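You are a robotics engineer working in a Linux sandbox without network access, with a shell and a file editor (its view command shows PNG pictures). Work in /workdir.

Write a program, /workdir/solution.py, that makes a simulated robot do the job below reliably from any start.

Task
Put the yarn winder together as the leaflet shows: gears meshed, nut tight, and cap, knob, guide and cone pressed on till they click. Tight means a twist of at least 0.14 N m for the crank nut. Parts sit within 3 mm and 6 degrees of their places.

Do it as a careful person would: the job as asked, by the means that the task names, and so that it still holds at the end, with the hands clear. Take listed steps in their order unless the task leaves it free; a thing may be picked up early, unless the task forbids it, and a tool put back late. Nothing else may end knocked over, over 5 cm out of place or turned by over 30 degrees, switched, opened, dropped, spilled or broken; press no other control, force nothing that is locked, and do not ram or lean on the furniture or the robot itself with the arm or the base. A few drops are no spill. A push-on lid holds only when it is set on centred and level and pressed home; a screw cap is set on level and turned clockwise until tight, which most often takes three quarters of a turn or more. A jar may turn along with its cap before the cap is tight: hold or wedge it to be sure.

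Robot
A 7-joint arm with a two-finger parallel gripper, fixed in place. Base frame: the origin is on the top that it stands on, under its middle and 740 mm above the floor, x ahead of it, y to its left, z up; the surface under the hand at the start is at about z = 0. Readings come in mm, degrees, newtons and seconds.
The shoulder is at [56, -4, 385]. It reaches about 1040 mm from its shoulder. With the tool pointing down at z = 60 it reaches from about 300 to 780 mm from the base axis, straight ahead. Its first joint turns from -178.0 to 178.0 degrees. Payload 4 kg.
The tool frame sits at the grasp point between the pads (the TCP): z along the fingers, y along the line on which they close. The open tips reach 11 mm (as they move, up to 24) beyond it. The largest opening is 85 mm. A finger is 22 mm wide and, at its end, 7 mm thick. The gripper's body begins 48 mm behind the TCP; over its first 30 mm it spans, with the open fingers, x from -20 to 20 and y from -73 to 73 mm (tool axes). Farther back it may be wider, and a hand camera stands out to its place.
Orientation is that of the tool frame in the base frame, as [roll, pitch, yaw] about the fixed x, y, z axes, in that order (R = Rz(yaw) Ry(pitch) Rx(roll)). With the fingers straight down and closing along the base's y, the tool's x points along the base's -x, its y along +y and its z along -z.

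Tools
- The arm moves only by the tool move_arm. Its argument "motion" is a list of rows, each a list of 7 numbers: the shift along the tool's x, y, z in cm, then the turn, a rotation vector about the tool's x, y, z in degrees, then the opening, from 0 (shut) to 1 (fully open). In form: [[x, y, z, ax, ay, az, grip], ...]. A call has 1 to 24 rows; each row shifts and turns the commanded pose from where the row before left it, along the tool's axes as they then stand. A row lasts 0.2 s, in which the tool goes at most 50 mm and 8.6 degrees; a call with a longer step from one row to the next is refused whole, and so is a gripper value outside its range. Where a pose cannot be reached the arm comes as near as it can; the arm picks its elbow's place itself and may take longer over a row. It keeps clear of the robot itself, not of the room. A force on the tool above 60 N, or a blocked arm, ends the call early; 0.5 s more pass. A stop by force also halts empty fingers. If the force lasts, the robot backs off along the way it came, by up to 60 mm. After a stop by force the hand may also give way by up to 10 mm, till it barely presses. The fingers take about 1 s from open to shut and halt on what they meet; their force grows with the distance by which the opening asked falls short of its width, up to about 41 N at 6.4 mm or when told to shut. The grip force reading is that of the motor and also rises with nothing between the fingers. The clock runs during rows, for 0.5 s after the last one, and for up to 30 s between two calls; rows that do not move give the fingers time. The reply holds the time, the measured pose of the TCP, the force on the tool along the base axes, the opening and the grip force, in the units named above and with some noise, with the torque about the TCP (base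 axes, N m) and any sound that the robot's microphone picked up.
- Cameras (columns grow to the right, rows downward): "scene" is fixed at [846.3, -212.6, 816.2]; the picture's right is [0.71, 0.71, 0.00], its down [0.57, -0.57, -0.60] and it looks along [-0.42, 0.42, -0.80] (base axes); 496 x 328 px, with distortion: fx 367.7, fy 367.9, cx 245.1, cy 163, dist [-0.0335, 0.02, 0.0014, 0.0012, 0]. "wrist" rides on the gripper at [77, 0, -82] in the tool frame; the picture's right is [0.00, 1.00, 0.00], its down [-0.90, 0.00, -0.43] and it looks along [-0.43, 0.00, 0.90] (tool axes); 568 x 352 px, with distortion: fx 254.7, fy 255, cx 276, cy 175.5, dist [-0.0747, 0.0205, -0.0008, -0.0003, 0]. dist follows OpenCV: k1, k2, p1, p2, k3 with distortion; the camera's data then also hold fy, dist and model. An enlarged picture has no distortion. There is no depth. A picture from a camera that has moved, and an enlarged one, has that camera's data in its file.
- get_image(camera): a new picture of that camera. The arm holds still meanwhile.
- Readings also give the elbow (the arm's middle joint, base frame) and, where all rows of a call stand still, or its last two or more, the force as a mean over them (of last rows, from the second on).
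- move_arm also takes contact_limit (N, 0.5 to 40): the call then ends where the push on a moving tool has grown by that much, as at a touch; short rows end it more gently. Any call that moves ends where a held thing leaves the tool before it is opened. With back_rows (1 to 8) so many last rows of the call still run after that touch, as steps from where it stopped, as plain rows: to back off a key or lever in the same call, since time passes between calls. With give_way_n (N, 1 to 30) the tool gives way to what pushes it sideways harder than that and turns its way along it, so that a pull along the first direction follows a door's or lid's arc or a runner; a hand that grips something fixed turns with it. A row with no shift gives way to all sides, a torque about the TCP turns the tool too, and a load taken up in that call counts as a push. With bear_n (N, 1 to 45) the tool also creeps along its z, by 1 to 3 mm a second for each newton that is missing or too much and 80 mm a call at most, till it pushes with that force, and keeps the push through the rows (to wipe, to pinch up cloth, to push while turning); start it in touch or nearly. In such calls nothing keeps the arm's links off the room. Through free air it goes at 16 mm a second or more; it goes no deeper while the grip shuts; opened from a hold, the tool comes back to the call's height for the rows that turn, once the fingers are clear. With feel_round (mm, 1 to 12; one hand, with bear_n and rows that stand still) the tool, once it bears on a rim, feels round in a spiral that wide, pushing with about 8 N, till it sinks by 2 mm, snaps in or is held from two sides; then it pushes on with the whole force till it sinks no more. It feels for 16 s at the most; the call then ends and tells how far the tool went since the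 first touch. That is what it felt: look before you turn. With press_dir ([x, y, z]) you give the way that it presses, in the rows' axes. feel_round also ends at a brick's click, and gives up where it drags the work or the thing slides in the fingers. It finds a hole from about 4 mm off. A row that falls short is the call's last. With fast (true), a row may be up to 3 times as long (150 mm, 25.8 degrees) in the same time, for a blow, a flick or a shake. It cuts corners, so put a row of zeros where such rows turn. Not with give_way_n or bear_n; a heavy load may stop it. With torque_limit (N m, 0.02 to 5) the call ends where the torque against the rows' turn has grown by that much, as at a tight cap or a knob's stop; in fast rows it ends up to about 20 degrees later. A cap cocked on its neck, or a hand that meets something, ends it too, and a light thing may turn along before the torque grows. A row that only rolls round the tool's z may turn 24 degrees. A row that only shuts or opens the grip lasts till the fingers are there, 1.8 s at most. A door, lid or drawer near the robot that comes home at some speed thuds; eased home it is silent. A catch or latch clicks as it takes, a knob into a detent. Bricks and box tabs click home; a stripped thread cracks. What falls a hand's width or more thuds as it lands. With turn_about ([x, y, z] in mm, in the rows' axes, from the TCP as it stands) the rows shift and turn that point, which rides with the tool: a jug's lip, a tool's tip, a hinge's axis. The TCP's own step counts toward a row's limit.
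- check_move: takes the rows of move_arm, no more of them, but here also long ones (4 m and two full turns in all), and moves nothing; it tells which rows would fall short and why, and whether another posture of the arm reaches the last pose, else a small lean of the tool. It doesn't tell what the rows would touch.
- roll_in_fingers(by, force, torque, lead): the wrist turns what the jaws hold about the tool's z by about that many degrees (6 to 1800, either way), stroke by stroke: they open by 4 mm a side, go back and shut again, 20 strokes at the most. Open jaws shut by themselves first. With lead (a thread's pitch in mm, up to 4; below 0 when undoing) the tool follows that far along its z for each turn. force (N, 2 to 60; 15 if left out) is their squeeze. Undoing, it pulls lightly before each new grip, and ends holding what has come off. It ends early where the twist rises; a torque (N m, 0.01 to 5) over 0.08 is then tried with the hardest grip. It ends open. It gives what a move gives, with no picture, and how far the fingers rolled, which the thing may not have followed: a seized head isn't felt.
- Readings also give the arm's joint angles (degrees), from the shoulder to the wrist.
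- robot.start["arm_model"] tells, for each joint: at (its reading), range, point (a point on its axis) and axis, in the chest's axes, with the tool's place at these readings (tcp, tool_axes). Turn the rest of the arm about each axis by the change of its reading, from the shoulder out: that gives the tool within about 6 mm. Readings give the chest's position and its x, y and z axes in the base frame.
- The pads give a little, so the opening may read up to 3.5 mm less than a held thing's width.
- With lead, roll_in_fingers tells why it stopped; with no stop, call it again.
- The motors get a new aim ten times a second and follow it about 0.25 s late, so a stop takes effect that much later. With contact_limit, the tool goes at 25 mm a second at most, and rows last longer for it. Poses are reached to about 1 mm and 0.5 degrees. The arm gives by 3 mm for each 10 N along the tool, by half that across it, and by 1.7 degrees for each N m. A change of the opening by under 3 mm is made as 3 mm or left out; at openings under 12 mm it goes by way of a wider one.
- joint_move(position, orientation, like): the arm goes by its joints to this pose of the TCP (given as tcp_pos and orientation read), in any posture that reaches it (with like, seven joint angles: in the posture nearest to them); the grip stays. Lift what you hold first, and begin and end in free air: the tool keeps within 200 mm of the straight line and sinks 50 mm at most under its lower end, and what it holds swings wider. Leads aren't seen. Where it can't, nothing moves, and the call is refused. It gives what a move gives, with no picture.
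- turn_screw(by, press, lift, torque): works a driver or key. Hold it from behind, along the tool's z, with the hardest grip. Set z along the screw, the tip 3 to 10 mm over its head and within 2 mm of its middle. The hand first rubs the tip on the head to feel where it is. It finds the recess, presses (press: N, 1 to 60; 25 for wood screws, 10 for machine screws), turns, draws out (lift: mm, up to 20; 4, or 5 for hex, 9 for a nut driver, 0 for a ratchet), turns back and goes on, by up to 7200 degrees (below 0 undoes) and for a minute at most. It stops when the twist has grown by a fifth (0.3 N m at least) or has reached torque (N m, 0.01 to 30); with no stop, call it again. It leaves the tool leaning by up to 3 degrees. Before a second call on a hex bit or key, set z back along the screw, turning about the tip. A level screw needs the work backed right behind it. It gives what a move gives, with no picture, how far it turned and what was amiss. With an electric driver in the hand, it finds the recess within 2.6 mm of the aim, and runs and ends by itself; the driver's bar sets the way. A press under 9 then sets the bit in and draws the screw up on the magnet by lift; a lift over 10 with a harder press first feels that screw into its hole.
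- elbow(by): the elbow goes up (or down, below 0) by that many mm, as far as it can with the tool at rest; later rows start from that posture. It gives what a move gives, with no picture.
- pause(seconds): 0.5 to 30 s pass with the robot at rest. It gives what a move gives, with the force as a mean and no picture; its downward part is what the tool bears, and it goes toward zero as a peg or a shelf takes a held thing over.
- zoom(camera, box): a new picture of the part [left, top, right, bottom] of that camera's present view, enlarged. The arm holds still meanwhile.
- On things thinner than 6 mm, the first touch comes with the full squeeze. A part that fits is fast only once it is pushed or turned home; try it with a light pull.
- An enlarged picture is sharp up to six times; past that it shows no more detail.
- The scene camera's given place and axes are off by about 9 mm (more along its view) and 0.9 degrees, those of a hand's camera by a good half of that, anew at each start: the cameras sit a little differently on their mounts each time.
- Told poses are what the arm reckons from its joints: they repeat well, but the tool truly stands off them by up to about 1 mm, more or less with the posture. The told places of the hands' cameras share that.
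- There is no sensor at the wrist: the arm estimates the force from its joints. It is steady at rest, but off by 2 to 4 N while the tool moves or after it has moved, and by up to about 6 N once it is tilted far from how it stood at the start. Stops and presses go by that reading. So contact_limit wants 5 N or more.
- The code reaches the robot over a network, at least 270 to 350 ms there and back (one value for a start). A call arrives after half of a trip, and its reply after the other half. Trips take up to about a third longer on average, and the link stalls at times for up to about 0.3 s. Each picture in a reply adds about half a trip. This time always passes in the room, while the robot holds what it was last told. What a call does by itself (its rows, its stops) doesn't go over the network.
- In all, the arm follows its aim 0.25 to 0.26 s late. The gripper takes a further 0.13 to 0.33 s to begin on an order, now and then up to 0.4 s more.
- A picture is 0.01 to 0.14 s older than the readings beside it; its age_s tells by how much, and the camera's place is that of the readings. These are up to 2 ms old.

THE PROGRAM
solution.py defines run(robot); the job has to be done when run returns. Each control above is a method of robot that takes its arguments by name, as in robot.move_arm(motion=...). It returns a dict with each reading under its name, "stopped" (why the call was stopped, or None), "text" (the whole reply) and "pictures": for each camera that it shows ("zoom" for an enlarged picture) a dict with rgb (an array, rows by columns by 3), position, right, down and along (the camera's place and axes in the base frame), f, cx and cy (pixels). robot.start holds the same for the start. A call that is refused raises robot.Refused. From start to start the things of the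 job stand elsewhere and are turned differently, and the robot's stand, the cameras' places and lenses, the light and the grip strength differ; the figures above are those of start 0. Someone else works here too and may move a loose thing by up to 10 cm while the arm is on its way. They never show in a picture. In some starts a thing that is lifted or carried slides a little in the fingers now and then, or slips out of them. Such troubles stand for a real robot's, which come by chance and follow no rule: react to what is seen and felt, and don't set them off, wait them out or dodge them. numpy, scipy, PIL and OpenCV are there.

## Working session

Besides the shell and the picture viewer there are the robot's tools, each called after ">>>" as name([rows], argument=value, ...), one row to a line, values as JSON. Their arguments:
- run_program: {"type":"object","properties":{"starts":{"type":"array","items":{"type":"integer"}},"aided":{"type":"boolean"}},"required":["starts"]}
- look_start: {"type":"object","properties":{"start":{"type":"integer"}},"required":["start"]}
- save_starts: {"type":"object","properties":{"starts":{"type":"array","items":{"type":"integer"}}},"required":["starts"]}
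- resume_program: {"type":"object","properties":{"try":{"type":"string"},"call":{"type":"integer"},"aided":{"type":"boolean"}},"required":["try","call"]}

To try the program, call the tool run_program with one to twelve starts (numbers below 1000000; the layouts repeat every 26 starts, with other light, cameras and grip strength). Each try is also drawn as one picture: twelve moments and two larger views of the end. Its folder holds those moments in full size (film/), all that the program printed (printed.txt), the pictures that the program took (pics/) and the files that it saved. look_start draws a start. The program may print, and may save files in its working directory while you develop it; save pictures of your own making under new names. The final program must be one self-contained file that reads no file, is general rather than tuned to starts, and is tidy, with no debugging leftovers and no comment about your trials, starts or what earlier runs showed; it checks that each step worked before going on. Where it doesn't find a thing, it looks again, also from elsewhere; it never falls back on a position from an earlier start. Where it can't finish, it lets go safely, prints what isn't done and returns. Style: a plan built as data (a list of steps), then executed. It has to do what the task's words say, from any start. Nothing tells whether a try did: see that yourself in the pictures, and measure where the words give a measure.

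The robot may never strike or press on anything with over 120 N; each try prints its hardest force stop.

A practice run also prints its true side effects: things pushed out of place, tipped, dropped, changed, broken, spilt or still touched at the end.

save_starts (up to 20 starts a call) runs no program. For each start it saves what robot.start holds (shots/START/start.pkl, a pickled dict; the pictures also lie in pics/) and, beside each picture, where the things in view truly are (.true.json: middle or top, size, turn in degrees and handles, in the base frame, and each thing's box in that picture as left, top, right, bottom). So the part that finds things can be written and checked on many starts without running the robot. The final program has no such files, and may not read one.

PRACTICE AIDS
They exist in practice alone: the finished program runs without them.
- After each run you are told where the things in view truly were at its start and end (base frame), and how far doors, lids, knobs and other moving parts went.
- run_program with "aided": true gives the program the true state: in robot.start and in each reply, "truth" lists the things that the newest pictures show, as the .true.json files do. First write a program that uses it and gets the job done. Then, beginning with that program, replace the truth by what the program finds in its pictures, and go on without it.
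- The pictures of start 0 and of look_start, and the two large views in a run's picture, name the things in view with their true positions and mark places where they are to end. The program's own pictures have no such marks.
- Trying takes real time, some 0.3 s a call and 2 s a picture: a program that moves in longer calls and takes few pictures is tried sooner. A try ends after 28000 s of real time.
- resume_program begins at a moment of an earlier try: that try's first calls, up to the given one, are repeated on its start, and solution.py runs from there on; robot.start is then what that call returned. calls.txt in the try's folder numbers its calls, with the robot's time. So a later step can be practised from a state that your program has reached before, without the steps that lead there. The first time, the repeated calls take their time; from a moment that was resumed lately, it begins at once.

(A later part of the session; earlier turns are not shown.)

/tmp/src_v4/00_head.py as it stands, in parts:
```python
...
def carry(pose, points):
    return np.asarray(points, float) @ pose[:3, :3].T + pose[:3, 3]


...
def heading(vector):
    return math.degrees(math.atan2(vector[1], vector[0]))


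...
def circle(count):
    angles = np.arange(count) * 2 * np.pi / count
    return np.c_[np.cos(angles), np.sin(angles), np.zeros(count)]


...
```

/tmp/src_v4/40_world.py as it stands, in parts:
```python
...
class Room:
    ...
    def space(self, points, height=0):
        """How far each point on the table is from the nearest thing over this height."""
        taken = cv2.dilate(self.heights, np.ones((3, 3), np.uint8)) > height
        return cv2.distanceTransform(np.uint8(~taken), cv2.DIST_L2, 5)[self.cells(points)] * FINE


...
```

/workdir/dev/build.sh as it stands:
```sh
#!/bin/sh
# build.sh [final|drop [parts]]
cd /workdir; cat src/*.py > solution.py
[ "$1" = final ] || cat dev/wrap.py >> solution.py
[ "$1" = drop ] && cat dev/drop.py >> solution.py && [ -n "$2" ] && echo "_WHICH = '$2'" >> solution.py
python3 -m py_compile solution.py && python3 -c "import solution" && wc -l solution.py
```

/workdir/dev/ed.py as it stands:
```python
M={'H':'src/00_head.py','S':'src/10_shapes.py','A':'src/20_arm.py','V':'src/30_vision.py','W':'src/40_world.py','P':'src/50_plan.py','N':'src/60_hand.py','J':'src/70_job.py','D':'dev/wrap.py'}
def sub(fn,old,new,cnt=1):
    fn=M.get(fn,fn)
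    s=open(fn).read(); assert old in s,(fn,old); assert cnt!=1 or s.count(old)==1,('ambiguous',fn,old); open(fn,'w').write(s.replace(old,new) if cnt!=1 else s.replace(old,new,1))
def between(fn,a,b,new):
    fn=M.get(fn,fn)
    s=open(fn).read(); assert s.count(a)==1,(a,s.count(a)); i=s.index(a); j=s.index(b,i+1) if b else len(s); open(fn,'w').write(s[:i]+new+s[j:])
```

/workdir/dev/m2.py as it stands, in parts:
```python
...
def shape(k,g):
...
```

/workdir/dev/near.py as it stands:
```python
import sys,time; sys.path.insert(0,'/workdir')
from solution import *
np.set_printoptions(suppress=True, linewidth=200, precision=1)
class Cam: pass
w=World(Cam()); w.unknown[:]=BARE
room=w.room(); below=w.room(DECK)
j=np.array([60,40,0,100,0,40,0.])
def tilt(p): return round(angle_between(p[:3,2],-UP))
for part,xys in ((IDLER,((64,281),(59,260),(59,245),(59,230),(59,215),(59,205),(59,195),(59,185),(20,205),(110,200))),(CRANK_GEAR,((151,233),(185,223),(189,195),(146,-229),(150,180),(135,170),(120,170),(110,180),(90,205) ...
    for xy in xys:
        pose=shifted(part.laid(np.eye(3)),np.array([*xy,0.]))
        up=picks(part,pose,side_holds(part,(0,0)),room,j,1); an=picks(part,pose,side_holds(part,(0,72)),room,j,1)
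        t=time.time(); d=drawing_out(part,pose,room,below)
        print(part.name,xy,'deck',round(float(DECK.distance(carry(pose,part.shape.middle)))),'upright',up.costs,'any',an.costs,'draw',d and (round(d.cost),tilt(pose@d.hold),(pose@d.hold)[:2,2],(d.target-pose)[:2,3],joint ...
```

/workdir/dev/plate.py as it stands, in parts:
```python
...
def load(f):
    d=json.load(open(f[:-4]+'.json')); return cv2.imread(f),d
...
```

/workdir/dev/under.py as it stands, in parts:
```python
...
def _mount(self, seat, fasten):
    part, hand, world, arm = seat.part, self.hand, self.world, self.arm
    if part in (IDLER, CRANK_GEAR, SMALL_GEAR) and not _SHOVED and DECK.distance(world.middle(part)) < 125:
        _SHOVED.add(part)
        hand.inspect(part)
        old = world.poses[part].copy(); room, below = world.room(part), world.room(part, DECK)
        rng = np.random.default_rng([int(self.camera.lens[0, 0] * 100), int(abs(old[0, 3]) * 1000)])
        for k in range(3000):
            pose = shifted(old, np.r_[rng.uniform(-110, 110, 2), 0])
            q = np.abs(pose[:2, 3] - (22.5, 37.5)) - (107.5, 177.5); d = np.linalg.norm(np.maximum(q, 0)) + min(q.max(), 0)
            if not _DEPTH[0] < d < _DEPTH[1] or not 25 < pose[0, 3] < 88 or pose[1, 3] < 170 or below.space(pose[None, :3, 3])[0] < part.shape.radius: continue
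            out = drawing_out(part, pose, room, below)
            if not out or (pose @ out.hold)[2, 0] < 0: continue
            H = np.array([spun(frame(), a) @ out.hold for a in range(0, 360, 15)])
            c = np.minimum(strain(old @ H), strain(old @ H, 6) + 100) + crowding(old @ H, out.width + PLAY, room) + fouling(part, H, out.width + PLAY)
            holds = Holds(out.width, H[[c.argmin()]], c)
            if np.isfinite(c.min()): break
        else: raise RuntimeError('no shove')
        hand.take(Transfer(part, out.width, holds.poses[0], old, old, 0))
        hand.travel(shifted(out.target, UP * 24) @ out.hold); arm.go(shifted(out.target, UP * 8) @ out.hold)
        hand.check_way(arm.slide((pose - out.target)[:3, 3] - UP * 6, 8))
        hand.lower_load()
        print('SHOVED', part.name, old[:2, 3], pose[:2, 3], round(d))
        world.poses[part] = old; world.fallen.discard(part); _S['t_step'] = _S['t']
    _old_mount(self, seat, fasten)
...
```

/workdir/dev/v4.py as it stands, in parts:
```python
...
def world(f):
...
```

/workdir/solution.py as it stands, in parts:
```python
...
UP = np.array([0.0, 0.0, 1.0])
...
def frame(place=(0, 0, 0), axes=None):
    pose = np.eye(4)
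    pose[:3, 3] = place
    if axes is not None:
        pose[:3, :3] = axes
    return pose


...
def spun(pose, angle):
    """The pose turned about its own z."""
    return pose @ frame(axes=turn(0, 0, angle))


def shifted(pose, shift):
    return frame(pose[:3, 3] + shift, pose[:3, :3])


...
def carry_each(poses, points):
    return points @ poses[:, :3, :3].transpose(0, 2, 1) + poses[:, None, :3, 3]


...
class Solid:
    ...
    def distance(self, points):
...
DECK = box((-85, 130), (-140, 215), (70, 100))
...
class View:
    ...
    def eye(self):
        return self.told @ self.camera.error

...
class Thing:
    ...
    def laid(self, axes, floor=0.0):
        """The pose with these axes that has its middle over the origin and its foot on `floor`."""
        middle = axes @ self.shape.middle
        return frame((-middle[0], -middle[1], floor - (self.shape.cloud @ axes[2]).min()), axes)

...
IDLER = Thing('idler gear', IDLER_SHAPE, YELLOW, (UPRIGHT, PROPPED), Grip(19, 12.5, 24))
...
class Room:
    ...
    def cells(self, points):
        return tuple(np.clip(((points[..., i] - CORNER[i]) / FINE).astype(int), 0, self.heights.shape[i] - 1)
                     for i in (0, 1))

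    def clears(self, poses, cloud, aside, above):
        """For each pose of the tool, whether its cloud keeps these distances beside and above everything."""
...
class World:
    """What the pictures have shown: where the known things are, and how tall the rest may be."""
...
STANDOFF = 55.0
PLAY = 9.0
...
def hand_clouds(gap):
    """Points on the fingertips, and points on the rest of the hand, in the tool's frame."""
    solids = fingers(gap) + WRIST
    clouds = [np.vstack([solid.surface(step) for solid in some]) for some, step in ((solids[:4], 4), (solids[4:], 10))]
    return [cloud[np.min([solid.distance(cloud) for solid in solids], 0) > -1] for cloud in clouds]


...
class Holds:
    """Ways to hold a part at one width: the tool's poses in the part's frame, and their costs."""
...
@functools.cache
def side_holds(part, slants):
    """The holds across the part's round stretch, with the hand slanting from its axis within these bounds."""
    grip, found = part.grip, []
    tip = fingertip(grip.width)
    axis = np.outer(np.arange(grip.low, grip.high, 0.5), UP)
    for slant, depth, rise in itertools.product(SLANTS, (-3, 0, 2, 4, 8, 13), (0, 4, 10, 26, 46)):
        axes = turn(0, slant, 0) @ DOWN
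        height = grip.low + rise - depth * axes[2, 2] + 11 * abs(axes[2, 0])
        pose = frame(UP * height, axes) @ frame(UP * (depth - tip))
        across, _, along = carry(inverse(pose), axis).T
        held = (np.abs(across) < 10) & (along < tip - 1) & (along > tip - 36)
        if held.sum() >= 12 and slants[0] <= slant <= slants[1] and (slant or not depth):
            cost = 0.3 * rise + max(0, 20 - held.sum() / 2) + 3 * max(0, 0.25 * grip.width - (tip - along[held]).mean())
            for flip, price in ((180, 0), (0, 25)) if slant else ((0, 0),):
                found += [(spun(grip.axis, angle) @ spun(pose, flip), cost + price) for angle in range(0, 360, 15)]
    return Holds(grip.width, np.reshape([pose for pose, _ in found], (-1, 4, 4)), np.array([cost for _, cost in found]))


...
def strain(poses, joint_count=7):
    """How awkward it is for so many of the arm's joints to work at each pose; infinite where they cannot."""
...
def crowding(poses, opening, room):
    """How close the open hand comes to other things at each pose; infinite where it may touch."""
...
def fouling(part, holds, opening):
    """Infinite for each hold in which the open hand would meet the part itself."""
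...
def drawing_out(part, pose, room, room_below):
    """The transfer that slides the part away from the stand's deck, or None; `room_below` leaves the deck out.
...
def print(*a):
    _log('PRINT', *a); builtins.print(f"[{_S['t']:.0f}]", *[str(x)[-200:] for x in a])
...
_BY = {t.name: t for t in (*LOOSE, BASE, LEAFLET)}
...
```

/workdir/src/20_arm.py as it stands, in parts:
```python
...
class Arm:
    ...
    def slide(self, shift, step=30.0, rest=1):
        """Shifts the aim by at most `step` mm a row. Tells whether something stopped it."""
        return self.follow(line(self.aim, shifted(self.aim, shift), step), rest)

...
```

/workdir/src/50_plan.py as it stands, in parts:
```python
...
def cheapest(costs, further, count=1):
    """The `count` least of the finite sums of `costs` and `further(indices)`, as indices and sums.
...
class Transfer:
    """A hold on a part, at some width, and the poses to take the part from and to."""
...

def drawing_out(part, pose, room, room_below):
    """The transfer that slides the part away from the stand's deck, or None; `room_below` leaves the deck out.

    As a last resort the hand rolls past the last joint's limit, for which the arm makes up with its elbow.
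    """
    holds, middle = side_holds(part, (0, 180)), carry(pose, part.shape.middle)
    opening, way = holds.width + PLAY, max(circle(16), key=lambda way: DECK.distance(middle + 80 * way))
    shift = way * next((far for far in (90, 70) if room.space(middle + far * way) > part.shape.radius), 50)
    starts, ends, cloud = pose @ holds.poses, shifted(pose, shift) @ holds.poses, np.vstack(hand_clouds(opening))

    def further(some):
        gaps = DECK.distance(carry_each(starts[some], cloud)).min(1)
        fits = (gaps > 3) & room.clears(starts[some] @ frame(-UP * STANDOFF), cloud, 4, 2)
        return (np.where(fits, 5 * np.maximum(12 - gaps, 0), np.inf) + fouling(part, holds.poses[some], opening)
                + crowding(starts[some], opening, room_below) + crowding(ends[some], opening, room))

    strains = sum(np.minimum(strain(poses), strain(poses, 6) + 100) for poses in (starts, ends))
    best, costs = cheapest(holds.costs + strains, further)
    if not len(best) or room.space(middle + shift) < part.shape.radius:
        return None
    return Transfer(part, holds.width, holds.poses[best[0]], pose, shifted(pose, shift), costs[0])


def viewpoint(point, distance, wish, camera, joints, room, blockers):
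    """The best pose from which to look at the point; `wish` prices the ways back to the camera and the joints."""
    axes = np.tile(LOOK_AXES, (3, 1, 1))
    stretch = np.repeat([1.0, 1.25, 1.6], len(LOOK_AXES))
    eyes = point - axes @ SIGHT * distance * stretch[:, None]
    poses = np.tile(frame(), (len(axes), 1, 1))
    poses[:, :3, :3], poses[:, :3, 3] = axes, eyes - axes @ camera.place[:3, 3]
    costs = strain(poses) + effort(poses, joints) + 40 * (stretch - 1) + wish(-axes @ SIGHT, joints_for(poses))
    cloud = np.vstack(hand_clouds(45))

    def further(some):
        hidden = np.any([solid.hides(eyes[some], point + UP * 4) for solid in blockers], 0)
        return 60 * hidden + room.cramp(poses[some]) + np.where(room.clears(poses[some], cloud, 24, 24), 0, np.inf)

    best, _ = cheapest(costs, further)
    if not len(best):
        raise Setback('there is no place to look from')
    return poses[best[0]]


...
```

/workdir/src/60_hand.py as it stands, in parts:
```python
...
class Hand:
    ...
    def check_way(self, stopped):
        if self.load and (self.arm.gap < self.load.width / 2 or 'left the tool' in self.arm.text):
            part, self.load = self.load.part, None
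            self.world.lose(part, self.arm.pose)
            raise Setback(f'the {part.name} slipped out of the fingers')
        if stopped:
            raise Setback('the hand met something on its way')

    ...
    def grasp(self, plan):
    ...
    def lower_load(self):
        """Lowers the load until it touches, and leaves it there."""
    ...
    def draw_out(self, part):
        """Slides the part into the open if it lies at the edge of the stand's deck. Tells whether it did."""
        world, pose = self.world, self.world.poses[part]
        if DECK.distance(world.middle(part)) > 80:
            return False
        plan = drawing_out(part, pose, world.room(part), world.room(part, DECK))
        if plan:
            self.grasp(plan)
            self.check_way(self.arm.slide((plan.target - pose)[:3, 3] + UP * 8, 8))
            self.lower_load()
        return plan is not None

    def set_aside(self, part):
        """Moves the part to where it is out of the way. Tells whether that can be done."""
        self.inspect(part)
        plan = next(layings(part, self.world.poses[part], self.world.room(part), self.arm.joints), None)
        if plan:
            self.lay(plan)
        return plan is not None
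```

>>> run_program(starts=[468,494,520,546], aided=true)

```text
start 468: the program ran to its end; ended at 158 s after 83 calls; force stops 0; side effects: none; picture: runs/052_start468/film.png
truly, at the start (base frame, mm): small gear middle [486.0, 365.0, 27.0], turned -62.0 degrees; crank gear middle [397.0, 100.0, 13.0], turned 139.0 degrees; crank nut middle [421.0, 364.0, 8.0], turned 151.0 degrees; axle cap middle [726.0, 174.0, 8.0], turned 143.0 degrees; crank knob middle [547.0, 130.0, 9.0], turned -142.0 degrees; yarn guide middle [722.0, 291.0, 69.0], turned 2.0 degrees; winding cone middle [532.0, 351.0, 39.0], turned 17.0 degrees; leaflet middle [406.0, 510.0, 133.0], turned 2.0 degrees; peg block middle [673.0, 289.0, 17.0], turned 2.0 degrees
truly, at the end (base frame, mm): small gear middle [380.0, 245.0, 45.0], turned -2.0 degrees; idler gear middle [64.0, 281.0, 12.0], turned 165.0 degrees; crank gear middle [397.0, 100.0, 13.0], turned 139.0 degrees; winding cone middle [532.0, 351.0, 39.0], turned 17.0 degrees; ledge peg middle [-31.0, 235.0, 25.0], turned 0.0 degrees; peg stand middle [-55.0, 235.0, 13.0], turned 0.0 degrees; ledge peg middle [-79.0, 235.0, 25.0], turned 0.0 degrees; flower painting middle [-85.0, 355.0, 60.0], turned 0.0 degrees; slotted block middle [-85.0, 355.0, 10.0], turned 0.0 degrees; canvas clamp middle [-166.0, 200.0, 11.0], turned 90.0 degrees; leaflet middle [406.0, 510.0, 133.0], turned 2.0 degrees; easel base middle [-340.0, 260.0, 26.0], turned 0.0 degrees
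[157] p.arguments)
    ~~~~~~~~~~~^^^^^^^^^^^^^^^^^^^^^^^
  File "solution.py", line 2223, in _mount
    else: raise RuntimeError('no shove')
          ^^^^^^^^^^^^^^^^^^^^^^^^^^^^^^
RuntimeError: no shove

END 157

start 494: the program ran to its end; ended at 208 s after 109 calls; force stops 0; side effects: none; picture: runs/052_start494/film.png
truly, at the start (base frame, mm): small gear middle [486.0, 365.0, 27.0], turned -62.0 degrees; idler gear middle [64.0, 281.0, 12.0], turned 165.0 degrees; crank gear middle [397.0, 100.0, 13.0], turned 139.0 degrees; crank nut middle [421.0, 364.0, 8.0], turned 151.0 degrees; axle cap middle [726.0, 174.0, 8.0], turned 143.0 degrees; crank knob middle [547.0, 130.0, 9.0], turned -142.0 degrees; yarn guide middle [722.0, 291.0, 69.0], turned 2.0 degrees; winding cone middle [532.0, 351.0, 39.0], turned 17.0 degrees
truly, at the end (base frame, mm): small gear middle [380.0, 245.0, 45.0], turned -2.0 degrees; idler gear middle [64.0, 281.0, 12.0], turned 165.0 degrees; crank gear middle [397.0, 100.0, 13.0], turned 139.0 degrees; crank nut middle [421.0, 364.0, 8.0], turned 151.0 degrees; axle cap middle [726.0, 174.0, 8.0], turned 143.0 degrees; crank knob middle [547.0, 130.0, 9.0], turned -142.0 degrees; yarn guide middle [722.0, 291.0, 69.0], turned 2.0 degrees; winding cone middle [532.0, 351.0, 39.0], turned 17.0 degrees; ledge peg middle [-31.0, 235.0, 25.0], turned 0.0 degrees; peg stand middle [-55.0, 235.0, 13.0], turned 0.0 degrees; ledge peg middle [-79.0, 235.0, 25.0], turned 0.0 degrees; flower painting middle [-85.0, 355.0, 60.0], turned 0.0 degrees; slotted block middle [-85.0, 355.0, 10.0], turned 0.0 degrees; canvas clamp middle [-166.0, 200.0, 11.0], turned 90.0 degrees; leaflet middle [406.0, 510.0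, 133.0], turned 2.0 degrees; easel base middle [-340.0, 260.0, 26.0], turned 0.0 degrees
[207] p.arguments)
    ~~~~~~~~~~~^^^^^^^^^^^^^^^^^^^^^^^
  File "solution.py", line 2223, in _mount
    else: raise RuntimeError('no shove')
          ^^^^^^^^^^^^^^^^^^^^^^^^^^^^^^
RuntimeError: no shove

END 207

start 520: the program ran to its end; ended at 158 s after 91 calls; force stops 0; side effects: none; picture: runs/052_start520/film.png
truly, at the start (base frame, mm): small gear middle [486.0, 365.0, 27.0], turned -62.0 degrees; crank gear middle [397.0, 100.0, 13.0], turned 139.0 degrees; crank nut middle [421.0, 364.0, 8.0], turned 151.0 degrees; axle cap middle [726.0, 174.0, 8.0], turned 143.0 degrees; crank knob middle [547.0, 130.0, 9.0], turned -142.0 degrees; yarn guide middle [722.0, 291.0, 69.0], turned 2.0 degrees; winding cone middle [532.0, 351.0, 39.0], turned 17.0 degrees
truly, at the end (base frame, mm): small gear middle [380.0, 245.0, 45.0], turned -92.0 degrees; idler gear middle [64.0, 281.0, 12.0], turned 165.0 degrees; crank gear middle [397.0, 100.0, 13.0], turned 139.0 degrees; crank nut middle [421.0, 364.0, 8.0], turned 151.0 degrees; winding cone middle [532.0, 351.0, 39.0], turned 17.0 degrees; ledge peg middle [-31.0, 235.0, 25.0], turned 0.0 degrees; flower painting middle [-85.0, 355.0, 60.0], turned 0.0 degrees; peg stand middle [-55.0, 235.0, 13.0], turned 0.0 degrees; ledge peg middle [-79.0, 235.0, 25.0], turned 0.0 degrees; slotted block middle [-85.0, 355.0, 10.0], turned 0.0 degrees; brass nut middle [-85.0, 150.0, 8.0], turned 180.0 degrees; leaflet middle [406.0, 510.0, 133.0], turned 2.0 degrees
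[157] p.arguments)
    ~~~~~~~~~~~^^^^^^^^^^^^^^^^^^^^^^^
  File "solution.py", line 2223, in _mount
    else: raise RuntimeError('no shove')
          ^^^^^^^^^^^^^^^^^^^^^^^^^^^^^^
RuntimeError: no shove

END 157

start 546: the program ran to its end; ended at 231 s after 127 calls; force stops 0; side effects: none; picture: runs/052_start546/film.png
truly, at the start (base frame, mm): small gear middle [486.0, 365.0, 27.0], turned -62.0 degrees; idler gear middle [64.0, 281.0, 12.0], turned 165.0 degrees; crank gear middle [397.0, 100.0, 13.0], turned 139.0 degrees; crank nut middle [421.0, 364.0, 8.0], turned 151.0 degrees; axle cap middle [726.0, 174.0, 8.0], turned 143.0 degrees; crank knob middle [547.0, 130.0, 9.0], turned -142.0 degrees; yarn guide middle [722.0, 291.0, 69.0], turned 2.0 degrees; winding cone middle [532.0, 351.0, 39.0], turned 17.0 degrees; leaflet middle [406.0, 510.0, 133.0], turned 2.0 degrees; peg block middle [673.0, 289.0, 17.0], turned 2.0 degrees
truly, at the end (base frame, mm): small gear middle [380.0, 245.0, 45.0], turned -92.0 degrees; idler gear middle [64.0, 281.0, 12.0], turned 165.0 degrees; crank gear middle [397.0, 100.0, 13.0], turned 139.0 degrees; crank nut middle [421.0, 364.0, 8.0], turned 151.0 degrees; axle cap middle [726.0, 174.0, 8.0], turned 143.0 degrees; crank knob middle [547.0, 130.0, 9.0], turned -142.0 degrees; yarn guide middle [722.0, 291.0, 69.0], turned 2.0 degrees; winding cone middle [632.0, -6.0, 39.0], turned -153.0 degrees; ledge peg middle [-31.0, 235.0, 25.0], turned 0.0 degrees; flower painting middle [-85.0, 355.0, 60.0], turned 0.0 degrees; peg stand middle [-55.0, 235.0, 13.0], turned 0.0 degrees; ledge peg middle [-79.0, 235.0, 25.0], turned 0.0 degrees; slotted block middle [-85.0, 355.0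, 10.0], turned 0.0 degrees; canvas clamp middle [-166.0, 200.0, 11.0], turned 90.0 degrees; leaflet middle [406.0, 510.0, 133.0], turned 2.0 degrees
[229] p.arguments)
    ~~~~~~~~~~~^^^^^^^^^^^^^^^^^^^^^^^
  File "solution.py", line 2223, in _mount
    else: raise RuntimeError('no shove')
          ^^^^^^^^^^^^^^^^^^^^^^^^^^^^^^
RuntimeError: no shove

END 229
```

```bash
cd /workdir && cat > dev/near5.py <<'EOF'
import sys,time,pickle; sys.path.insert(0,'/workdir')
from solution import *
import solution as S
np.set_printoptions(suppress=True, linewidth=200, precision=1)
class Cam: pass
for run in sys.argv[1:]:
    L=pickle.load(open(f'runs/{run}/log.pkl','rb')); C=L['ckpt'][-1]; print(run,C['title'])
    w=World(Cam()); w.poses={S._BY[n]:p for n,p in C['poses'].items()}; w.unknown=C['unknown'].astype(np.float32)
    part=IDLER
    room=w.room(part); below=w.room(part,DECK)
    img=np.clip((room.heights+99)/4,0,255).astype(np.uint8); cv2.imwrite(f'out/h_{run}.png',cv2.resize(img[100:500,560:960],None,fx=2,fy=2,interpolation=0))
    for xy in ((59,193),(59,185),(80,185),(40,190)):
        pose=shifted(part.laid(np.eye(3)),np.array([*xy,0.]))
        H=side_holds(part,(50,75)); P=pose@H.poses; cloud=np.vstack(hand_clouds(H.width+PLAY)); op=H.width+PLAY
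        sl=np.degrees(np.arccos(-P[:,2,2])).round(); up=P[:,2,0]>0
        dd=DECK.distance(carry_each(P,cloud)).min(1); m=np.where(up&(dd>3)&np.isfinite(fouling(part,H.poses,op)))[0]
        so=room.clears(P[m]@frame(-UP*STANDOFF),cloud,4,2); cr=np.isfinite(crowding(P[m],op,below)); 
        print(xy,len(m),'so',so.sum(),'crowd',cr.sum(),'both',(so&cr).sum(),'ends',[(np.isfinite(crowding(frame((0,s,0))@P[m],op,room))&so&cr).sum() for s in (50,70,90)],'strain',np.isfinite(strain(P[m],6)).sum(), drawing_out(part,pose,room,below) is not None)
EOF
python3 dev/near5.py 052_start468 052_start546 | sed 's/np.int64//g'
```

```text
[0] 052_start468 mesh the idler gear
[0] (59, 193) 27 so 1 crowd 0 both 0 ends [(0), (0), (0)] strain 27 False
[0] (59, 185) 18 so 0 crowd 0 both 0 ends [(0), (0), (0)] strain 18 False
[0] (80, 185) 30 so 5 crowd 3 both 2 ends [(0), (0), (0)] strain 30 False
[0] (40, 190) 21 so 4 crowd 0 both 0 ends [(0), (0), (0)] strain 21 False
[0] 052_start546 mesh the idler gear
[0] (59, 193) 27 so 3 crowd 0 both 0 ends [(0), (0), (0)] strain 27 False
[0] (59, 185) 18 so 0 crowd 0 both 0 ends [(0), (0), (0)] strain 18 False
[0] (80, 185) 30 so 5 crowd 3 both 2 ends [(0), (0), (0)] strain 30 False
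[0] (40, 190) 21 so 4 crowd 0 both 0 ends [(0), (0), (0)] strain 21 False
```

```bash
cd /workdir && cat > dev/near6.py <<'EOF'
import sys,time,pickle; sys.path.insert(0,'/workdir')
from solution import *
import solution as S
np.set_printoptions(suppress=True, linewidth=250, precision=1)
class Cam: pass
run=sys.argv[1]
L=pickle.load(open(f'runs/{run}/log.pkl','rb')); C=L['ckpt'][-1]
w=World(Cam()); w.poses={S._BY[n]:p for n,p in C['poses'].items()}; w.unknown=C['unknown'].astype(np.float32)
room=w.room(IDLER)
xs=np.arange(-100,260,20)
print('     ',xs)
for y in range(660,180,-20):
    print(y, room.heights[room.cells(np.c_[xs,0*xs+y,0*xs].astype(float))].astype(int))
EOF
python3 dev/near6.py 052_start546
```

```text
[0]       [-100  -80  -60  -40  -20    0   20   40   60   80  100  120  140  160  180  200  220  240]
[0] 660 [900 900 900 900 900 900 900 900 900 900 900 900 900 900 900 900 900 900]
[0] 640 [900 900 900 900 900 900 900 900 900 900 900 900 900 900 900 900 900 900]
[0] 620 [-99 -99 -99 -99 -99 -99 -99 -99 -99 -99 -99 -99 -99 -99 -99 -99 -99 -99]
[0] 600 [-99 -99 -99 -99 -99 -99 -99 -99 -99 -99 -99 -99 -99 -99 -99 -99 -99 -99]
[0] 580 [-99 -99 -99 -99 -99 -99 -99 -99 -99 -99 -99 -99 -99 -99 -99 -99 -99 -99]
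[0] 560 [-99 -99 -99 -99 -99 -99 -99 -99 -99 -99 -99 -99 -99 -99 -99 -99 -99 -99]
[0] 540 [-99 -99 -99 -99 -99 -99 -99 -99 -99 -99 -99 -99 -99 -99 -99 -99 -99 -99]
[0] 520 [-99 -99 -99 -99 -99 -99 -99 -99 -99 -99 -99 -99 -99 -99 -99 -99 -99 -99]
[0] 500 [-99 -99 -99 -99 -99 -99 -99 -99 -99 -99 -99 -99 -99 -99 -99 -99 -99 -99]
[0] 480 [-99 -99 -99 -99 -99 -99 -99 -99 -99 -99 -99 -99 -99 -99 -99 -99 -99 -99]
[0] 460 [-99 -99 -99 -99 -99 -99 -99 -99 -99 -99 -99 -99 -99 -99 -99 -99 -99 -99]
[0] 440 [-99 -99 -99 -99 -99 -99 -99 -99 -99 -99 -99 -99 -99 -99 -99 -99 -99 -99]
[0] 420 [-99 -99 -99 -99 -99 -99 -99 -99 -99 -99 -99 -99 -99 -99 -99 -99 -99  15]
[0] 400 [-99 -99 -99 -99 -99 -99 -99 -99 -99 -99 -99 -99 -99 -99 -99 -99 -99 -99]
[0] 380 [ 90 105 120 135 150 -99 -99 -99 -99 -99 -99 -99 -99 -99 -99 -99 -99 -99]
[0] 360 [900 900 900 900 900 -99 -99 -99 -99 -99 -99 -99 -99 -99 -99 -99 -99 -99]
[0] 340 [ 90  90  90  90 105 -99 -99 -99 -99 -99 -99 -99 -99 -99 -99 -99 -99 -99]
[0] 320 [ 30  30  30  30  30 -99 -99 -99 -99 -99 -99 -99 -99 -99 -99 -99 -99 -99]
[0] 300 [-99 -99 -99 -99 -99 -99 -99 -99 -99 -99 -99 -99 -99 -99 -99 -99 -99 -99]
[0] 280 [-99 -99 -99 -99 -99 -99 -99 -99 -99 -99 -99 -99 -99 -99 -99 -99 -99 -99]
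[0] 260 [-99 900 900 900 900 -99 -99 -99 -99 -99 -99 -99 -99 -99 -99 -99 -99 -99]
[0] 240 [900 900 900 900 900 -99 -99 -99 -99 -99 -99 -99 -99 -99 -99 -99 -99 -99]
[0] 220 [900 -99 -99 -99 -99 -99 -99 -99 -99 -99 -99 -99 -99 -99 -99 -99 -99 -99]
[0] 200 [900 -99 -99 -99 -99 -99 -99 -99 -99 -99 -99 -99 -99 -99 -99 -99 -99 -99]
```

```bash
cd /workdir && python3 - <<'EOF'
import sys; sys.path.insert(0,'dev')
from ed import *
between('P','def drawing_out(','def viewpoint(','''def drawing_out(part, pose, distance, room, room_below):
    """The transfer that slides the part so far away from the stand's deck, or None; `room_below` leaves the deck out.

    As a last resort the hand rolls past the last joint's limit, for which the arm makes up with its elbow.
    """
    holds, middle = side_holds(part, (0, 180)), carry(pose, part.shape.middle)
    shift = distance * max(circle(16), key=lambda way: DECK.distance(middle + 80 * way))
    starts, ends, opening = pose @ holds.poses, shifted(pose, shift) @ holds.poses, holds.width + PLAY
    cloud = np.vstack(hand_clouds(opening))

    def further(some):
        gaps = DECK.distance(carry_each(starts[some], cloud)).min(1)
        fits = (gaps > 3) & room.clears(starts[some] @ frame(-UP * STANDOFF), cloud, 4, 2)
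        return (np.where(fits, 5 * np.maximum(12 - gaps, 0), np.inf) + fouling(part, holds.poses[some], opening)
                + crowding(starts[some], opening, room_below) + crowding(ends[some], opening, room_below))

    strains = sum(np.minimum(strain(poses), strain(poses, 6) + 100) for poses in (starts, ends))
    best, costs = cheapest(holds.costs + strains, further)
    if not len(best) or room_below.space(middle + shift) < part.shape.radius:
        return None
    return Transfer(part, holds.width, holds.poses[best[0]], pose, shifted(pose, shift), costs[0])


''')
between('N','        plan = drawing_out(part, pose, world.room(part)','    def set_aside','''        for distance in (90, 60, 30):
            plan = drawing_out(part, pose, distance, world.room(part), world.room(part, DECK))
            if plan:
                self.grasp(plan)
                self.check_way(self.arm.slide((plan.target - pose)[:3, 3] + UP * 8, 8))
                self.lower_load()
                return True
        return False

''')
sub('dev/under.py','out = drawing_out(part, pose, room, below)','out = drawing_out(part, pose, 90, room, below) or drawing_out(part, pose, 30, room, below)')
sub('dev/near5.py','drawing_out(part,pose,room,below) is not None','[drawing_out(part,pose,d,room,below) is not None for d in (90,60,30)]')
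sub('dev/near5.py','((59,193),(59,185),(80,185),(40,190))','((59,200),(59,193),(59,185),(64,182),(70,185),(80,185),(90,185),(40,190))')
sub('dev/near.py','drawing_out(part,pose,room,below)','drawing_out(part,pose,90,room,below)')
EOF
dev/build.sh && python3 dev/near5.py 052_start468 052_start546 | sed 's/np.int64//g'
```

```text
2202 solution.py
[0] 052_start468 mesh the idler gear
[0] (59, 200) 35 so 1 crowd 1 both 1 ends [(0), (0), (0)] strain 35 [False, False, False]
[0] (59, 193) 27 so 1 crowd 0 both 0 ends [(0), (0), (0)] strain 27 [False, False, False]
[0] (59, 185) 18 so 0 crowd 0 both 0 ends [(0), (0), (0)] strain 18 [False, False, False]
[0] (64, 182) 16 so 0 crowd 0 both 0 ends [(0), (0), (0)] strain 16 [False, False, False]
[0] (70, 185) 25 so 3 crowd 1 both 0 ends [(0), (0), (0)] strain 25 [False, False, False]
[0] (80, 185) 30 so 5 crowd 3 both 2 ends [(0), (0), (0)] strain 30 [False, False, True]
[0] (90, 185) 40 so 5 crowd 8 both 2 ends [(0), (0), (0)] strain 40 [False, False, True]
[0] (40, 190) 21 so 4 crowd 0 both 0 ends [(0), (0), (0)] strain 21 [False, False, False]
[0] 052_start546 mesh the idler gear
[0] (59, 200) 35 so 3 crowd 1 both 1 ends [(0), (0), (0)] strain 35 [False, False, True]
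[0] (59, 193) 27 so 3 crowd 0 both 0 ends [(0), (0), (0)] strain 27 [False, False, False]
[0] (59, 185) 18 so 0 crowd 0 both 0 ends [(0), (0), (0)] strain 18 [False, False, False]
[0] (64, 182) 16 so 0 crowd 0 both 0 ends [(0), (0), (0)] strain 16 [False, False, False]
[0] (70, 185) 25 so 3 crowd 3 both 2 ends [(0), (0), (0)] strain 25 [False, False, False]
[0] (80, 185) 30 so 5 crowd 3 both 2 ends [(0), (0), (0)] strain 30 [False, False, True]
[0] (90, 185) 40 so 5 crowd 8 both 2 ends [(0), (0), (0)] strain 40 [False, False, True]
[0] (40, 190) 21 so 4 crowd 0 both 0 ends [(0), (0), (0)] strain 21 [False, False, False]
```

```bash
cd /workdir && cat >> dev/near6.py <<'EOF'
part=IDLER; pose=shifted(part.laid(np.eye(3)),np.array([59,185,0.])); below=w.room(IDLER,DECK)
H=side_holds(part,(60,65)); P=pose@H.poses; op=H.width+PLAY
for i in range(len(P)):
    if P[i,2,0]>0 and abs(heading(P[i,:3,2])+90)<2:
        for nm,rm,back,aside,above in (('so',room,55,4,2),('body',below,0,8,5),('bodyback',below,55,8,5)):
            cloud=np.vstack(hand_clouds(op)) if nm=='so' else hand_clouds(op)[1]; rm.clears(P[i:i+1],cloud,aside,above)
            pts=carry(P[i]@frame(-UP*back),cloud); h=rm.grown[aside][rm.cells(pts)]; bad=pts[:,2]<=h+above
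            print(i,nm,bad.sum(),pts[bad][:4].tolist() and pts[bad][::max(1,bad.sum()//3)].round(),h[bad][:3])
xs=np.arange(-28,30,8)
for y in range(400,190,-16): print(y, room.heights[room.cells(np.c_[xs,0*xs+y,0*xs].astype(float))].astype(int))
EOF
python3 dev/near6.py 052_start546 | tail -n +26 | tr -s ' '
```

```text
[0] 6 so 5 [[ -3. 346. 84.]
 [ -3. 338. 80.]
 [ -3. 341. 92.]
 [ -3. 333. 89.]
 [ -3. 337. 101.]] [135. 105. 135.]
[0] 6 body 14 [[ -3. 261. 47.]
 [ -7. 260. 67.]
 [-10. 263. 79.]
 [ -3. 255. 82.]] [900. 900. 900.]
[0] 6 bodyback 11 [[ 7. 346. 84.]
 [ 7. 337. 101.]
 [ -3. 330. 76.]
 [ -3. 337. 101.]] [135. 105. 135.]
[0] 54 so 4 [[ -3. 342. 84.]
 [ -3. 334. 80.]
 [ -3. 338. 92.]
 [ -3. 333. 101.]] [135. 105. 105.]
[0] 54 body 18 [[ -3. 258. 47.]
 [-10. 263. 71.]
 [ -3. 257. 52.]] [900. 900. 900.]
[0] 54 bodyback 9 [[ 7. 342. 84.]
 [ 7. 333. 101.]
 [ -3. 338. 92.]] [135. 105. 105.]
[0] 102 so 14 [[ 45. 220. 54.]
 [ 38. 220. 54.]
 [ 77. 218. 57.]
 [ -3. 338. 84.]] [100. 100. 100.]
[0] 102 body 22 [[ -3. 253. 47.]
 [ -7. 252. 67.]
 [ -3. 258. 43.]
 [ -3. 239. 78.]] [900. 900. 900.]
[0] 102 bodyback 6 [[ 7. 338. 84.]
 [ -3. 338. 84.]
 [ -3. 333. 92.]] [105. 105. 135.]
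[0] 400 [-99 -99 -99 -99 -99 -99 -99 -99]
[0] 384 [135 150 150 -99 -99 -99 -99 -99]
[0] 368 [900 900 900 900 -99 -99 -99 -99]
[0] 352 [900 900 900 165 -99 -99 -99 -99]
[0] 336 [105 105 105 105 -99 -99 -99 -99]
[0] 320 [ 15 30 30 -99 -99 -99 -99 -99]
[0] 304 [-99 -99 -99 -99 -99 -99 -99 -99]
[0] 288 [-99 -99 -99 -99 -99 -99 -99 -99]
[0] 272 [-99 -99 -99 -99 -99 -99 -99 -99]
[0] 256 [900 900 -99 -99 -99 -99 -99 -99]
[0] 240 [900 900 900 -99 -99 -99 -99 -99]
[0] 224 [900 60 60 -99 -99 -99 -99 -99]
[0] 208 [-99 100 -99 -99 100 -99 -99 100]
[0] 192 [900 -99 -99 -99 -99 -99 -99 -99]
```

```bash
cd /workdir && dev/build.sh && cat dev/under.py >> solution.py && python3 -c "import solution"
```

```text
2202 solution.py
```

>>> run_program(starts=[468,494,520,546], aided=true)

```text
start 468: the program ran to its end; ended at 465 s after 282 calls; force stops 0; side effects: none; picture: runs/053_start468/film.png
truly, at the start (base frame, mm): small gear middle [486.0, 365.0, 27.0], turned -62.0 degrees; crank gear middle [397.0, 100.0, 13.0], turned 139.0 degrees; crank nut middle [421.0, 364.0, 8.0], turned 151.0 degrees; axle cap middle [726.0, 174.0, 8.0], turned 143.0 degrees; crank knob middle [547.0, 130.0, 9.0], turned -142.0 degrees; yarn guide middle [722.0, 291.0, 69.0], turned 2.0 degrees; winding cone middle [532.0, 351.0, 39.0], turned 17.0 degrees; leaflet middle [406.0, 510.0, 133.0], turned 2.0 degrees; peg block middle [673.0, 289.0, 17.0], turned 2.0 degrees
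truly, at the end (base frame, mm): small gear middle [380.0, 245.0, 45.0], turned -2.0 degrees; idler gear middle [35.0, 190.0, 12.0], turned 173.0 degrees; crank gear middle [397.0, 100.0, 13.0], turned 139.0 degrees; crank nut middle [421.0, 364.0, 8.0], turned 151.0 degrees; axle cap middle [726.0, 174.0, 8.0], turned 143.0 degrees; crank knob middle [547.0, 130.0, 9.0], turned -142.0 degrees; yarn guide middle [722.0, 291.0, 69.0], turned 2.0 degrees; winding cone middle [532.0, 351.0, 39.0], turned 17.0 degrees; leaflet middle [406.0, 510.0, 133.0], turned 2.0 degrees; peg block middle [673.0, 289.0, 17.0], turned 2.0 degrees
[180] mesh the idler gear: the idler gear is not where it was seen
[246] mesh the idler gear: there is no way to take the idler gear
[300] mesh the idler gear: there is no way to take the idler gear
[350] mesh the idler gear: there is no way to take the idler gear
[407] mesh the idler gear: there is no way to take the idler gear
[457] mesh the idler gear: there is no way to take the idler gear
[457] Not done: mesh the idler gear, mesh the crank gear
END 464

start 494: the program ran to its end; ended at 328 s after 156 calls; force stops 0; side effects: none; picture: runs/053_start494/film.png
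truly, at the start (base frame, mm): small gear middle [486.0, 365.0, 27.0], turned -62.0 degrees; idler gear middle [64.0, 281.0, 12.0], turned 165.0 degrees; crank gear middle [397.0, 100.0, 13.0], turned 139.0 degrees; crank nut middle [421.0, 364.0, 8.0], turned 151.0 degrees; axle cap middle [726.0, 174.0, 8.0], turned 143.0 degrees; crank knob middle [547.0, 130.0, 9.0], turned -142.0 degrees; yarn guide middle [722.0, 291.0, 69.0], turned 2.0 degrees; winding cone middle [532.0, 351.0, 39.0], turned 17.0 degrees
truly, at the end (base frame, mm): small gear middle [380.0, 245.0, 45.0], turned -1.0 degrees; idler gear middle [425.0, 245.0, 30.0], turned -23.0 degrees; crank gear middle [494.0, 245.0, 31.0], turned -45.0 degrees; crank nut middle [421.0, 364.0, 8.0], turned 151.0 degrees; axle cap middle [726.0, 174.0, 8.0], turned 143.0 degrees; crank knob middle [547.0, 130.0, 9.0], turned -142.0 degrees; yarn guide middle [722.0, 291.0, 69.0], turned 2.0 degrees; winding cone middle [532.0, 351.0, 39.0], turned 17.0 degrees; leaflet middle [406.0, 510.0, 133.0], turned 2.0 degrees; peg block middle [673.0, 289.0, 17.0], turned 2.0 degrees
[216] mesh the idler gear: the hand met something on its way
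END 328

start 520: the program ran to its end; ended at 317 s after 157 calls; force stops 0; side effects: none; picture: runs/053_start520/film.png
truly, at the start (base frame, mm): small gear middle [486.0, 365.0, 27.0], turned -62.0 degrees; crank gear middle [397.0, 100.0, 13.0], turned 139.0 degrees; crank nut middle [421.0, 364.0, 8.0], turned 151.0 degrees; axle cap middle [726.0, 174.0, 8.0], turned 143.0 degrees; crank knob middle [547.0, 130.0, 9.0], turned -142.0 degrees; yarn guide middle [722.0, 291.0, 69.0], turned 2.0 degrees; winding cone middle [532.0, 351.0, 39.0], turned 17.0 degrees
truly, at the end (base frame, mm): small gear middle [380.0, 245.0, 45.0], turned -7.0 degrees; idler gear middle [425.0, 245.0, 30.0], turned -51.0 degrees; crank gear middle [493.0, 245.0, 31.0], turned -37.0 degrees; crank nut middle [421.0, 364.0, 8.0], turned 151.0 degrees; axle cap middle [726.0, 174.0, 8.0], turned 143.0 degrees; crank knob middle [547.0, 130.0, 9.0], turned -142.0 degrees; yarn guide middle [722.0, 291.0, 69.0], turned 2.0 degrees; winding cone middle [532.0, 351.0, 39.0], turned 17.0 degrees; leaflet middle [406.0, 510.0, 133.0], turned 2.0 degrees; peg block middle [673.0, 289.0, 17.0], turned 2.0 degrees
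[207] mesh the idler gear: the hand met something on its way
END 317

start 546: the program ran to its end; ended at 368 s after 187 calls; force stops 0; side effects: none; picture: runs/053_start546/film.png
truly, at the start (base frame, mm): small gear middle [486.0, 365.0, 27.0], turned -62.0 degrees; idler gear middle [64.0, 281.0, 12.0], turned 165.0 degrees; crank gear middle [397.0, 100.0, 13.0], turned 139.0 degrees; crank nut middle [421.0, 364.0, 8.0], turned 151.0 degrees; axle cap middle [726.0, 174.0, 8.0], turned 143.0 degrees; crank knob middle [547.0, 130.0, 9.0], turned -142.0 degrees; yarn guide middle [722.0, 291.0, 69.0], turned 2.0 degrees; winding cone middle [532.0, 351.0, 39.0], turned 17.0 degrees; leaflet middle [406.0, 510.0, 133.0], turned 2.0 degrees; peg block middle [673.0, 289.0, 17.0], turned 2.0 degrees
truly, at the end (base frame, mm): small gear middle [380.0, 245.0, 45.0], turned -92.0 degrees; idler gear middle [425.0, 245.0, 30.0], turned 151.0 degrees; crank gear middle [493.0, 245.0, 31.0], turned -45.0 degrees; crank nut middle [421.0, 364.0, 8.0], turned 151.0 degrees; axle cap middle [726.0, 174.0, 8.0], turned 143.0 degrees; crank knob middle [547.0, 130.0, 9.0], turned -142.0 degrees; yarn guide middle [722.0, 291.0, 69.0], turned 2.0 degrees; winding cone middle [633.0, -6.0, 39.0], turned -152.0 degrees; peg block middle [673.0, 289.0, 17.0], turned 2.0 degrees; leaflet middle [406.0, 510.0, 133.0], turned 2.0 degrees
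[274] mesh the idler gear: the idler gear slipped out of the fingers
END 368
```

```bash
cd /workdir && for s in 494 520 546; do echo == $s; grep -n -B12 -A1 "PRINT mesh the idler" runs/053_start$s/log.txt | cut -c1-260 | tail -15; done
```

```text
== 494
95-[ 183.8 #90]     move_ 2  [115.4 294.3  52.1] tilt 62 F [-5.3  1.3 -1.6] g 28.1  
96-[ 186.3 #91]     move_ 8 {'contact_limit': 9} [ 80.7 284.8  33.6] tilt 63 F [-4.8  2.6  0. ] g 28.1  
97-[ 188.2 #92]     move_ 1  [ 81.1 284.8  33.5] tilt 62 F [-4.7  2.5  0. ] g 20.0  
98-[ 189.6 #93]     move_ 3  [ 80.8 285.   57.4] tilt 62 F [-4.9  2.4 -0.4] g 20.0  
99-[ 191.1 #94]     move_ 3  [ 81.3 284.9 107.1] tilt 62 F [-6.7  1.7 -3.3] g 20.0  
100-[ 196.9 #95]     joint 0  [270.8 288.6 118.2] tilt 39 F [-4.6  1.5 -2. ] g 20.0 [ 31  56 -11  93 -12  66  76] 
101-[ 201.9 #96]     joint 0  [456.5 235.5 202.1] tilt 15 F [-2.8  2.1 -0.7] g 20.0 [26 42  0 86 -7 65 -2] 
102-[ 207.0 #97]     joint 0  [230.5 288.3 161.4] tilt 39 F [-3.3  0.7 -0.7] g 20.0 [ 57  51   0  90  -3  78 -84] 
103-[ 212.1 #98]     joint 0  [ 79.4 228.4 172.1] tilt 63 F [-2.1  1.   0.2] g 20.0 [  89   60    2   94    1   89 -165] 
104-[ 213.6 #99]     joint 0  [ 79.3 228.3 152.2] tilt 63 F [-4.4  0.1  0.6] g 20.0 [  92   63    8   93   -2   88 -173] 
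105-[ 214.8 #100]     move_ 5  [ 78.3 227.7 132.9] tilt 64 F [-3.7  0.6 20.5] g 20.0  ["out of reach, approached as far as the arm can: row 2 (row 2: the arm would meet the robot's body; short by 21"]
106-[ 215.9 #101]     joint 0  [ 78.3 227.8 133.1] tilt 65 F [-3.4 -0.2  2.8] g 20.0 [  96   66   12   91   -5   88 -170] 
107:[ 215.9 #101] PRINT mesh the idler gear: the hand met something on its way
108-[ 217.4 #102]     move_ 2  [ 78.3 228.1 153.1] tilt 64 F [-2.9  1.9 -0.2] g 20.0  
== 520
95-[ 176.2 #86]     move_ 2  [113.9 309.8  67.8] tilt 54 F [ 1.5  1.1 -1.7] g 28.0  
96-[ 176.2 #87] measure idler gear s=0.58 sup=55 at [ 63.3 280.   12. ] tilt 0.3 err [-0.7 -1.   0. ] ttilt 0 moved [-0.92, -0.74, -0.0] [-0.1 -0.2  0. ]
97-[ 178.0 #88]     move_ 2  [102.7 303.4  59.3] tilt 54 F [ 0.6  0.  -0.8] g 28.0  
98-[ 180.4 #89]     move_ 8 {'contact_limit': 9} [ 73.9 286.1  36.1] tilt 54 F [ 1.7  1.7 -0.6] g 28.0  
99-[ 182.0 #90]     move_ 1  [ 74.2 286.2  36.1] tilt 54 F [ 1.8  1.7 -0.4] g 19.2  
100-[ 183.4 #91]     move_ 3  [ 74.8 286.8  59.7] tilt 54 F [ 0.8  0.3 -1.4] g 19.2  
101-[ 190.3 #92]     joint 0  [ 82.6 280.9  89.3] tilt 44 F [ 2.2  0.3 -1.8] g 19.2 [ 62  59 -11 100  -7  62  49] 
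102-[ 196.7 #93]     joint 0  [ 85.6 285.4 128.6] tilt 35 F [ 0.5  0.2 -0.5] g 19.2 [ 75  49  -5 104  -3  61 -58] 
103-[ 203.1 #94]     joint 0  [ 82.  293.7 175. ] tilt 27 F [ 0.9  1.4 -0.6] g 19.2 [  87   39    0  108    1   60 -166] 
104-[ 205.1 #95]     joint 0  [ 77.  233.7 154.6] tilt 54 F [2.9 0.8 0.3] g 19.2 [  92   56    6   98   -2   80 -174] 
105-[ 206.3 #96]     move_ 5  [ 76.9 240.6 123.3] tilt 54 F [ 1.1 11.9 10. ] g 19.2  ["out of reach, approached as far as the arm can: row 2 (row 2: the arm would meet the robot's body; short by 13"]
106-[ 207.3 #97]     joint 0  [ 77.1 241.  123.1] tilt 54 F [2.3 1.4 1.4] g 19.2 [  95   60   11   97   -5   77 -170] 
107:[ 207.3 #97] PRINT mesh the idler gear: the hand met something on its way
108-[ 209.0 #98]     move_ 3  [ 77.3 240.9 158.1] tilt 54 F [ 1.9  0.4 -0.3] g 19.2  
== 546
138-[ 250.8 #129]     joint 0  [112.3 307.6  81.9] tilt 46 F [0.  0.3 1.1] g 0.0 [ 53  60  -3 102 -28  60  65] 
139-[ 256.8 #130]     joint 0  [125.3 297.9  58.1] tilt 63 F [-1.3 -0.1  1.6] g 0.0 [ 45  74  -5  89 -26  76 166] 
140-[ 258.6 #131]     move_ 2  [125.2 297.9  58. ] tilt 63 F [-1.3 -0.1  1.6] g 28.0  
141-[ 258.6 #132] measure idler gear s=0.55 sup=51 at [ 62.3 280.8  12. ] tilt 0.4 err [-1.7 -0.2 -0. ] ttilt 0 moved [-1.49, 0.12, 0.01] [ 0.1 -0.2  0. ]
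142-[ 260.3 #133]     move_ 2  [110.5 294.   52. ] tilt 63 F [-0.7 -0.1  3.1] g 28.0  
143-[ 262.7 #134]     move_ 8 {'contact_limit': 9} [ 76.2 284.5  33.6] tilt 63 F [-1.4 -0.2  1.9] g 28.0  
144-[ 264.3 #135]     move_ 1  [ 76.1 284.5  33.5] tilt 63 F [-1.7 -0.5  1.9] g 20.0  
145-[ 265.7 #136]     move_ 3  [ 76.1 284.7  57.9] tilt 63 F [-1.7  0.9  2. ] g 20.0  
146-[ 267.1 #137]     move_ 3  [ 76.3 284.7 107.9] tilt 63 F [-1.  -1.7  0.4] g 20.0  
147-[ 272.1 #138]     joint 0  [ 86.5 434.  188.4] tilt 0 F [ 1.6 -0.3  0.9] g 20.0 [ 84  33  -3 106   2  41 107] 
148-[ 272.1 #138] REFUSED joint_move was refused: it found no way there; nothing moved
149-[ 274.4 #139]     joint 0  [ 87.1 420.5 182.1] tilt 4 F [-0.7 -1.4 -0.6] g 0.0 [ 84  35  -3 105   3  44  91] ['stopped: the held thing left the tool; the commanded pose is now the measured one']
150:[ 274.4 #139] PRINT mesh the idler gear: the idler gear slipped out of the fingers
151-[ 274.4 #139] inspect idler gear
```

```bash
cd /workdir && cat > dev/near7.py <<'EOF'
import sys,time,pickle; sys.path.insert(0,'/workdir')
from solution import *
import solution as S
class Cam: pass
run=sys.argv[1]
L=pickle.load(open(f'runs/{run}/log.pkl','rb')); C=L['ckpt'][int(sys.argv[2])]; print(C['title'])
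w=World(Cam()); w.poses={S._BY[n]:p for n,p in C['poses'].items()}; w.unknown=C['unknown'].astype(np.float32)
part=IDLER; room=w.room(part); below=w.room(part,DECK)
xs=range(20,111,10); print('   ',*[f'{x:4d}' for x in xs])
for y in (212,206,200,194,188,182):
    row=[]
    for x in xs:
        s=''
        for a in (0,5,10):
            pose=spun(shifted(part.laid(np.eye(3)),np.array([x,y,0.])),a)
            s+='#' if drawing_out(part,pose,30,room,below) else '.'
        row.append(s.rjust(4))
    print(y,*row,flush=True)
EOF
dev/build.sh; time python3 dev/near7.py 053_start468 -1 | cut -c5-
```

```text
2202 solution.py
mesh the idler gear
      20   30   40   50   60   70   80   90  100  110Traceback (most recent call last):
  File "/workdir/dev/near7.py", line 18, in <module>
    print(y,*row,flush=True)
    ~~~~~^^^^^^^^^^^^^^^^^^^
TypeError: print() got an unexpected keyword argument 'flush'

real	0m14.333s
user	0m13.513s
sys	0m1.011s
```

```bash
cd /workdir && sed -i 's/,flush=True//' dev/near7.py; time python3 dev/near7.py 053_start468 -1 | cut -c5-
```

```text
mesh the idler gear
      20   30   40   50   60   70   80   90  100  110
212  ...  ...  ...  ...  ##.  ###  ###  ###  ###  ###
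206  ...  ...  ...  ...  .#.  .##  #.#  ###  ###  ###
200  ...  ...  ...  #..  .#.  .##  #.#  ###  ###  ###
194  ...  ...  ...  ...  .#.  .##  #.#  ###  ###  ###
188  ...  ...  ...  ...  .#.  .##  #.#  ###  ###  ###
182  ...  ...  ...  ...  ...  ..#  #.#  ###  ###  ###
real	1m42.688s
user	1m36.307s
sys	0m6.564s
```

```bash
cd /workdir && python3 - <<'EOF'
import sys; sys.path.insert(0,'dev')
from ed import *
sub('P','''def side_holds(part, slants):
    """The holds across the part's round stretch, with the hand slanting from its axis within these bounds."""''','''def side_holds(part, slants, step=15):
    """The holds across the part's round stretch, `step` degrees apart, with the hand slanting within these bounds."""''')
sub('P','''for angle in range(0, 360, 15)]
    return Holds(grip.width''','''for angle in range(0, 360, step)]
    return Holds(grip.width''')
sub('P','side_holds(part, (0, 180)), carry','side_holds(part, (0, 180), 4), carry')
EOF
dev/build.sh; awk 'length > 120' src/*.py; sed -i 's/for a in (0,5,10)/for a in (0,)/' dev/near7.py;  time python3 dev/near7.py 053_start468 -1 | cut -c5-; printf "_STOP = 'idler'\n_STEP_LIMIT = 600\n" >> solution.py
```

```text
2202 solution.py
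mesh the idler gear
      20   30   40   50   60   70   80   90  100  110
212    .    .    .    .    #    #    #    #    #    #
206    .    .    .    .    #    #    #    #    #    #
200    .    .    .    #    #    #    #    #    #    #
194    .    .    .    .    #    #    #    #    #    #
188    .    .    .    .    #    #    #    #    #    #
182    .    .    .    .    .    #    #    #    #    #
real	1m55.423s
user	1m47.117s
sys	0m8.483s
```

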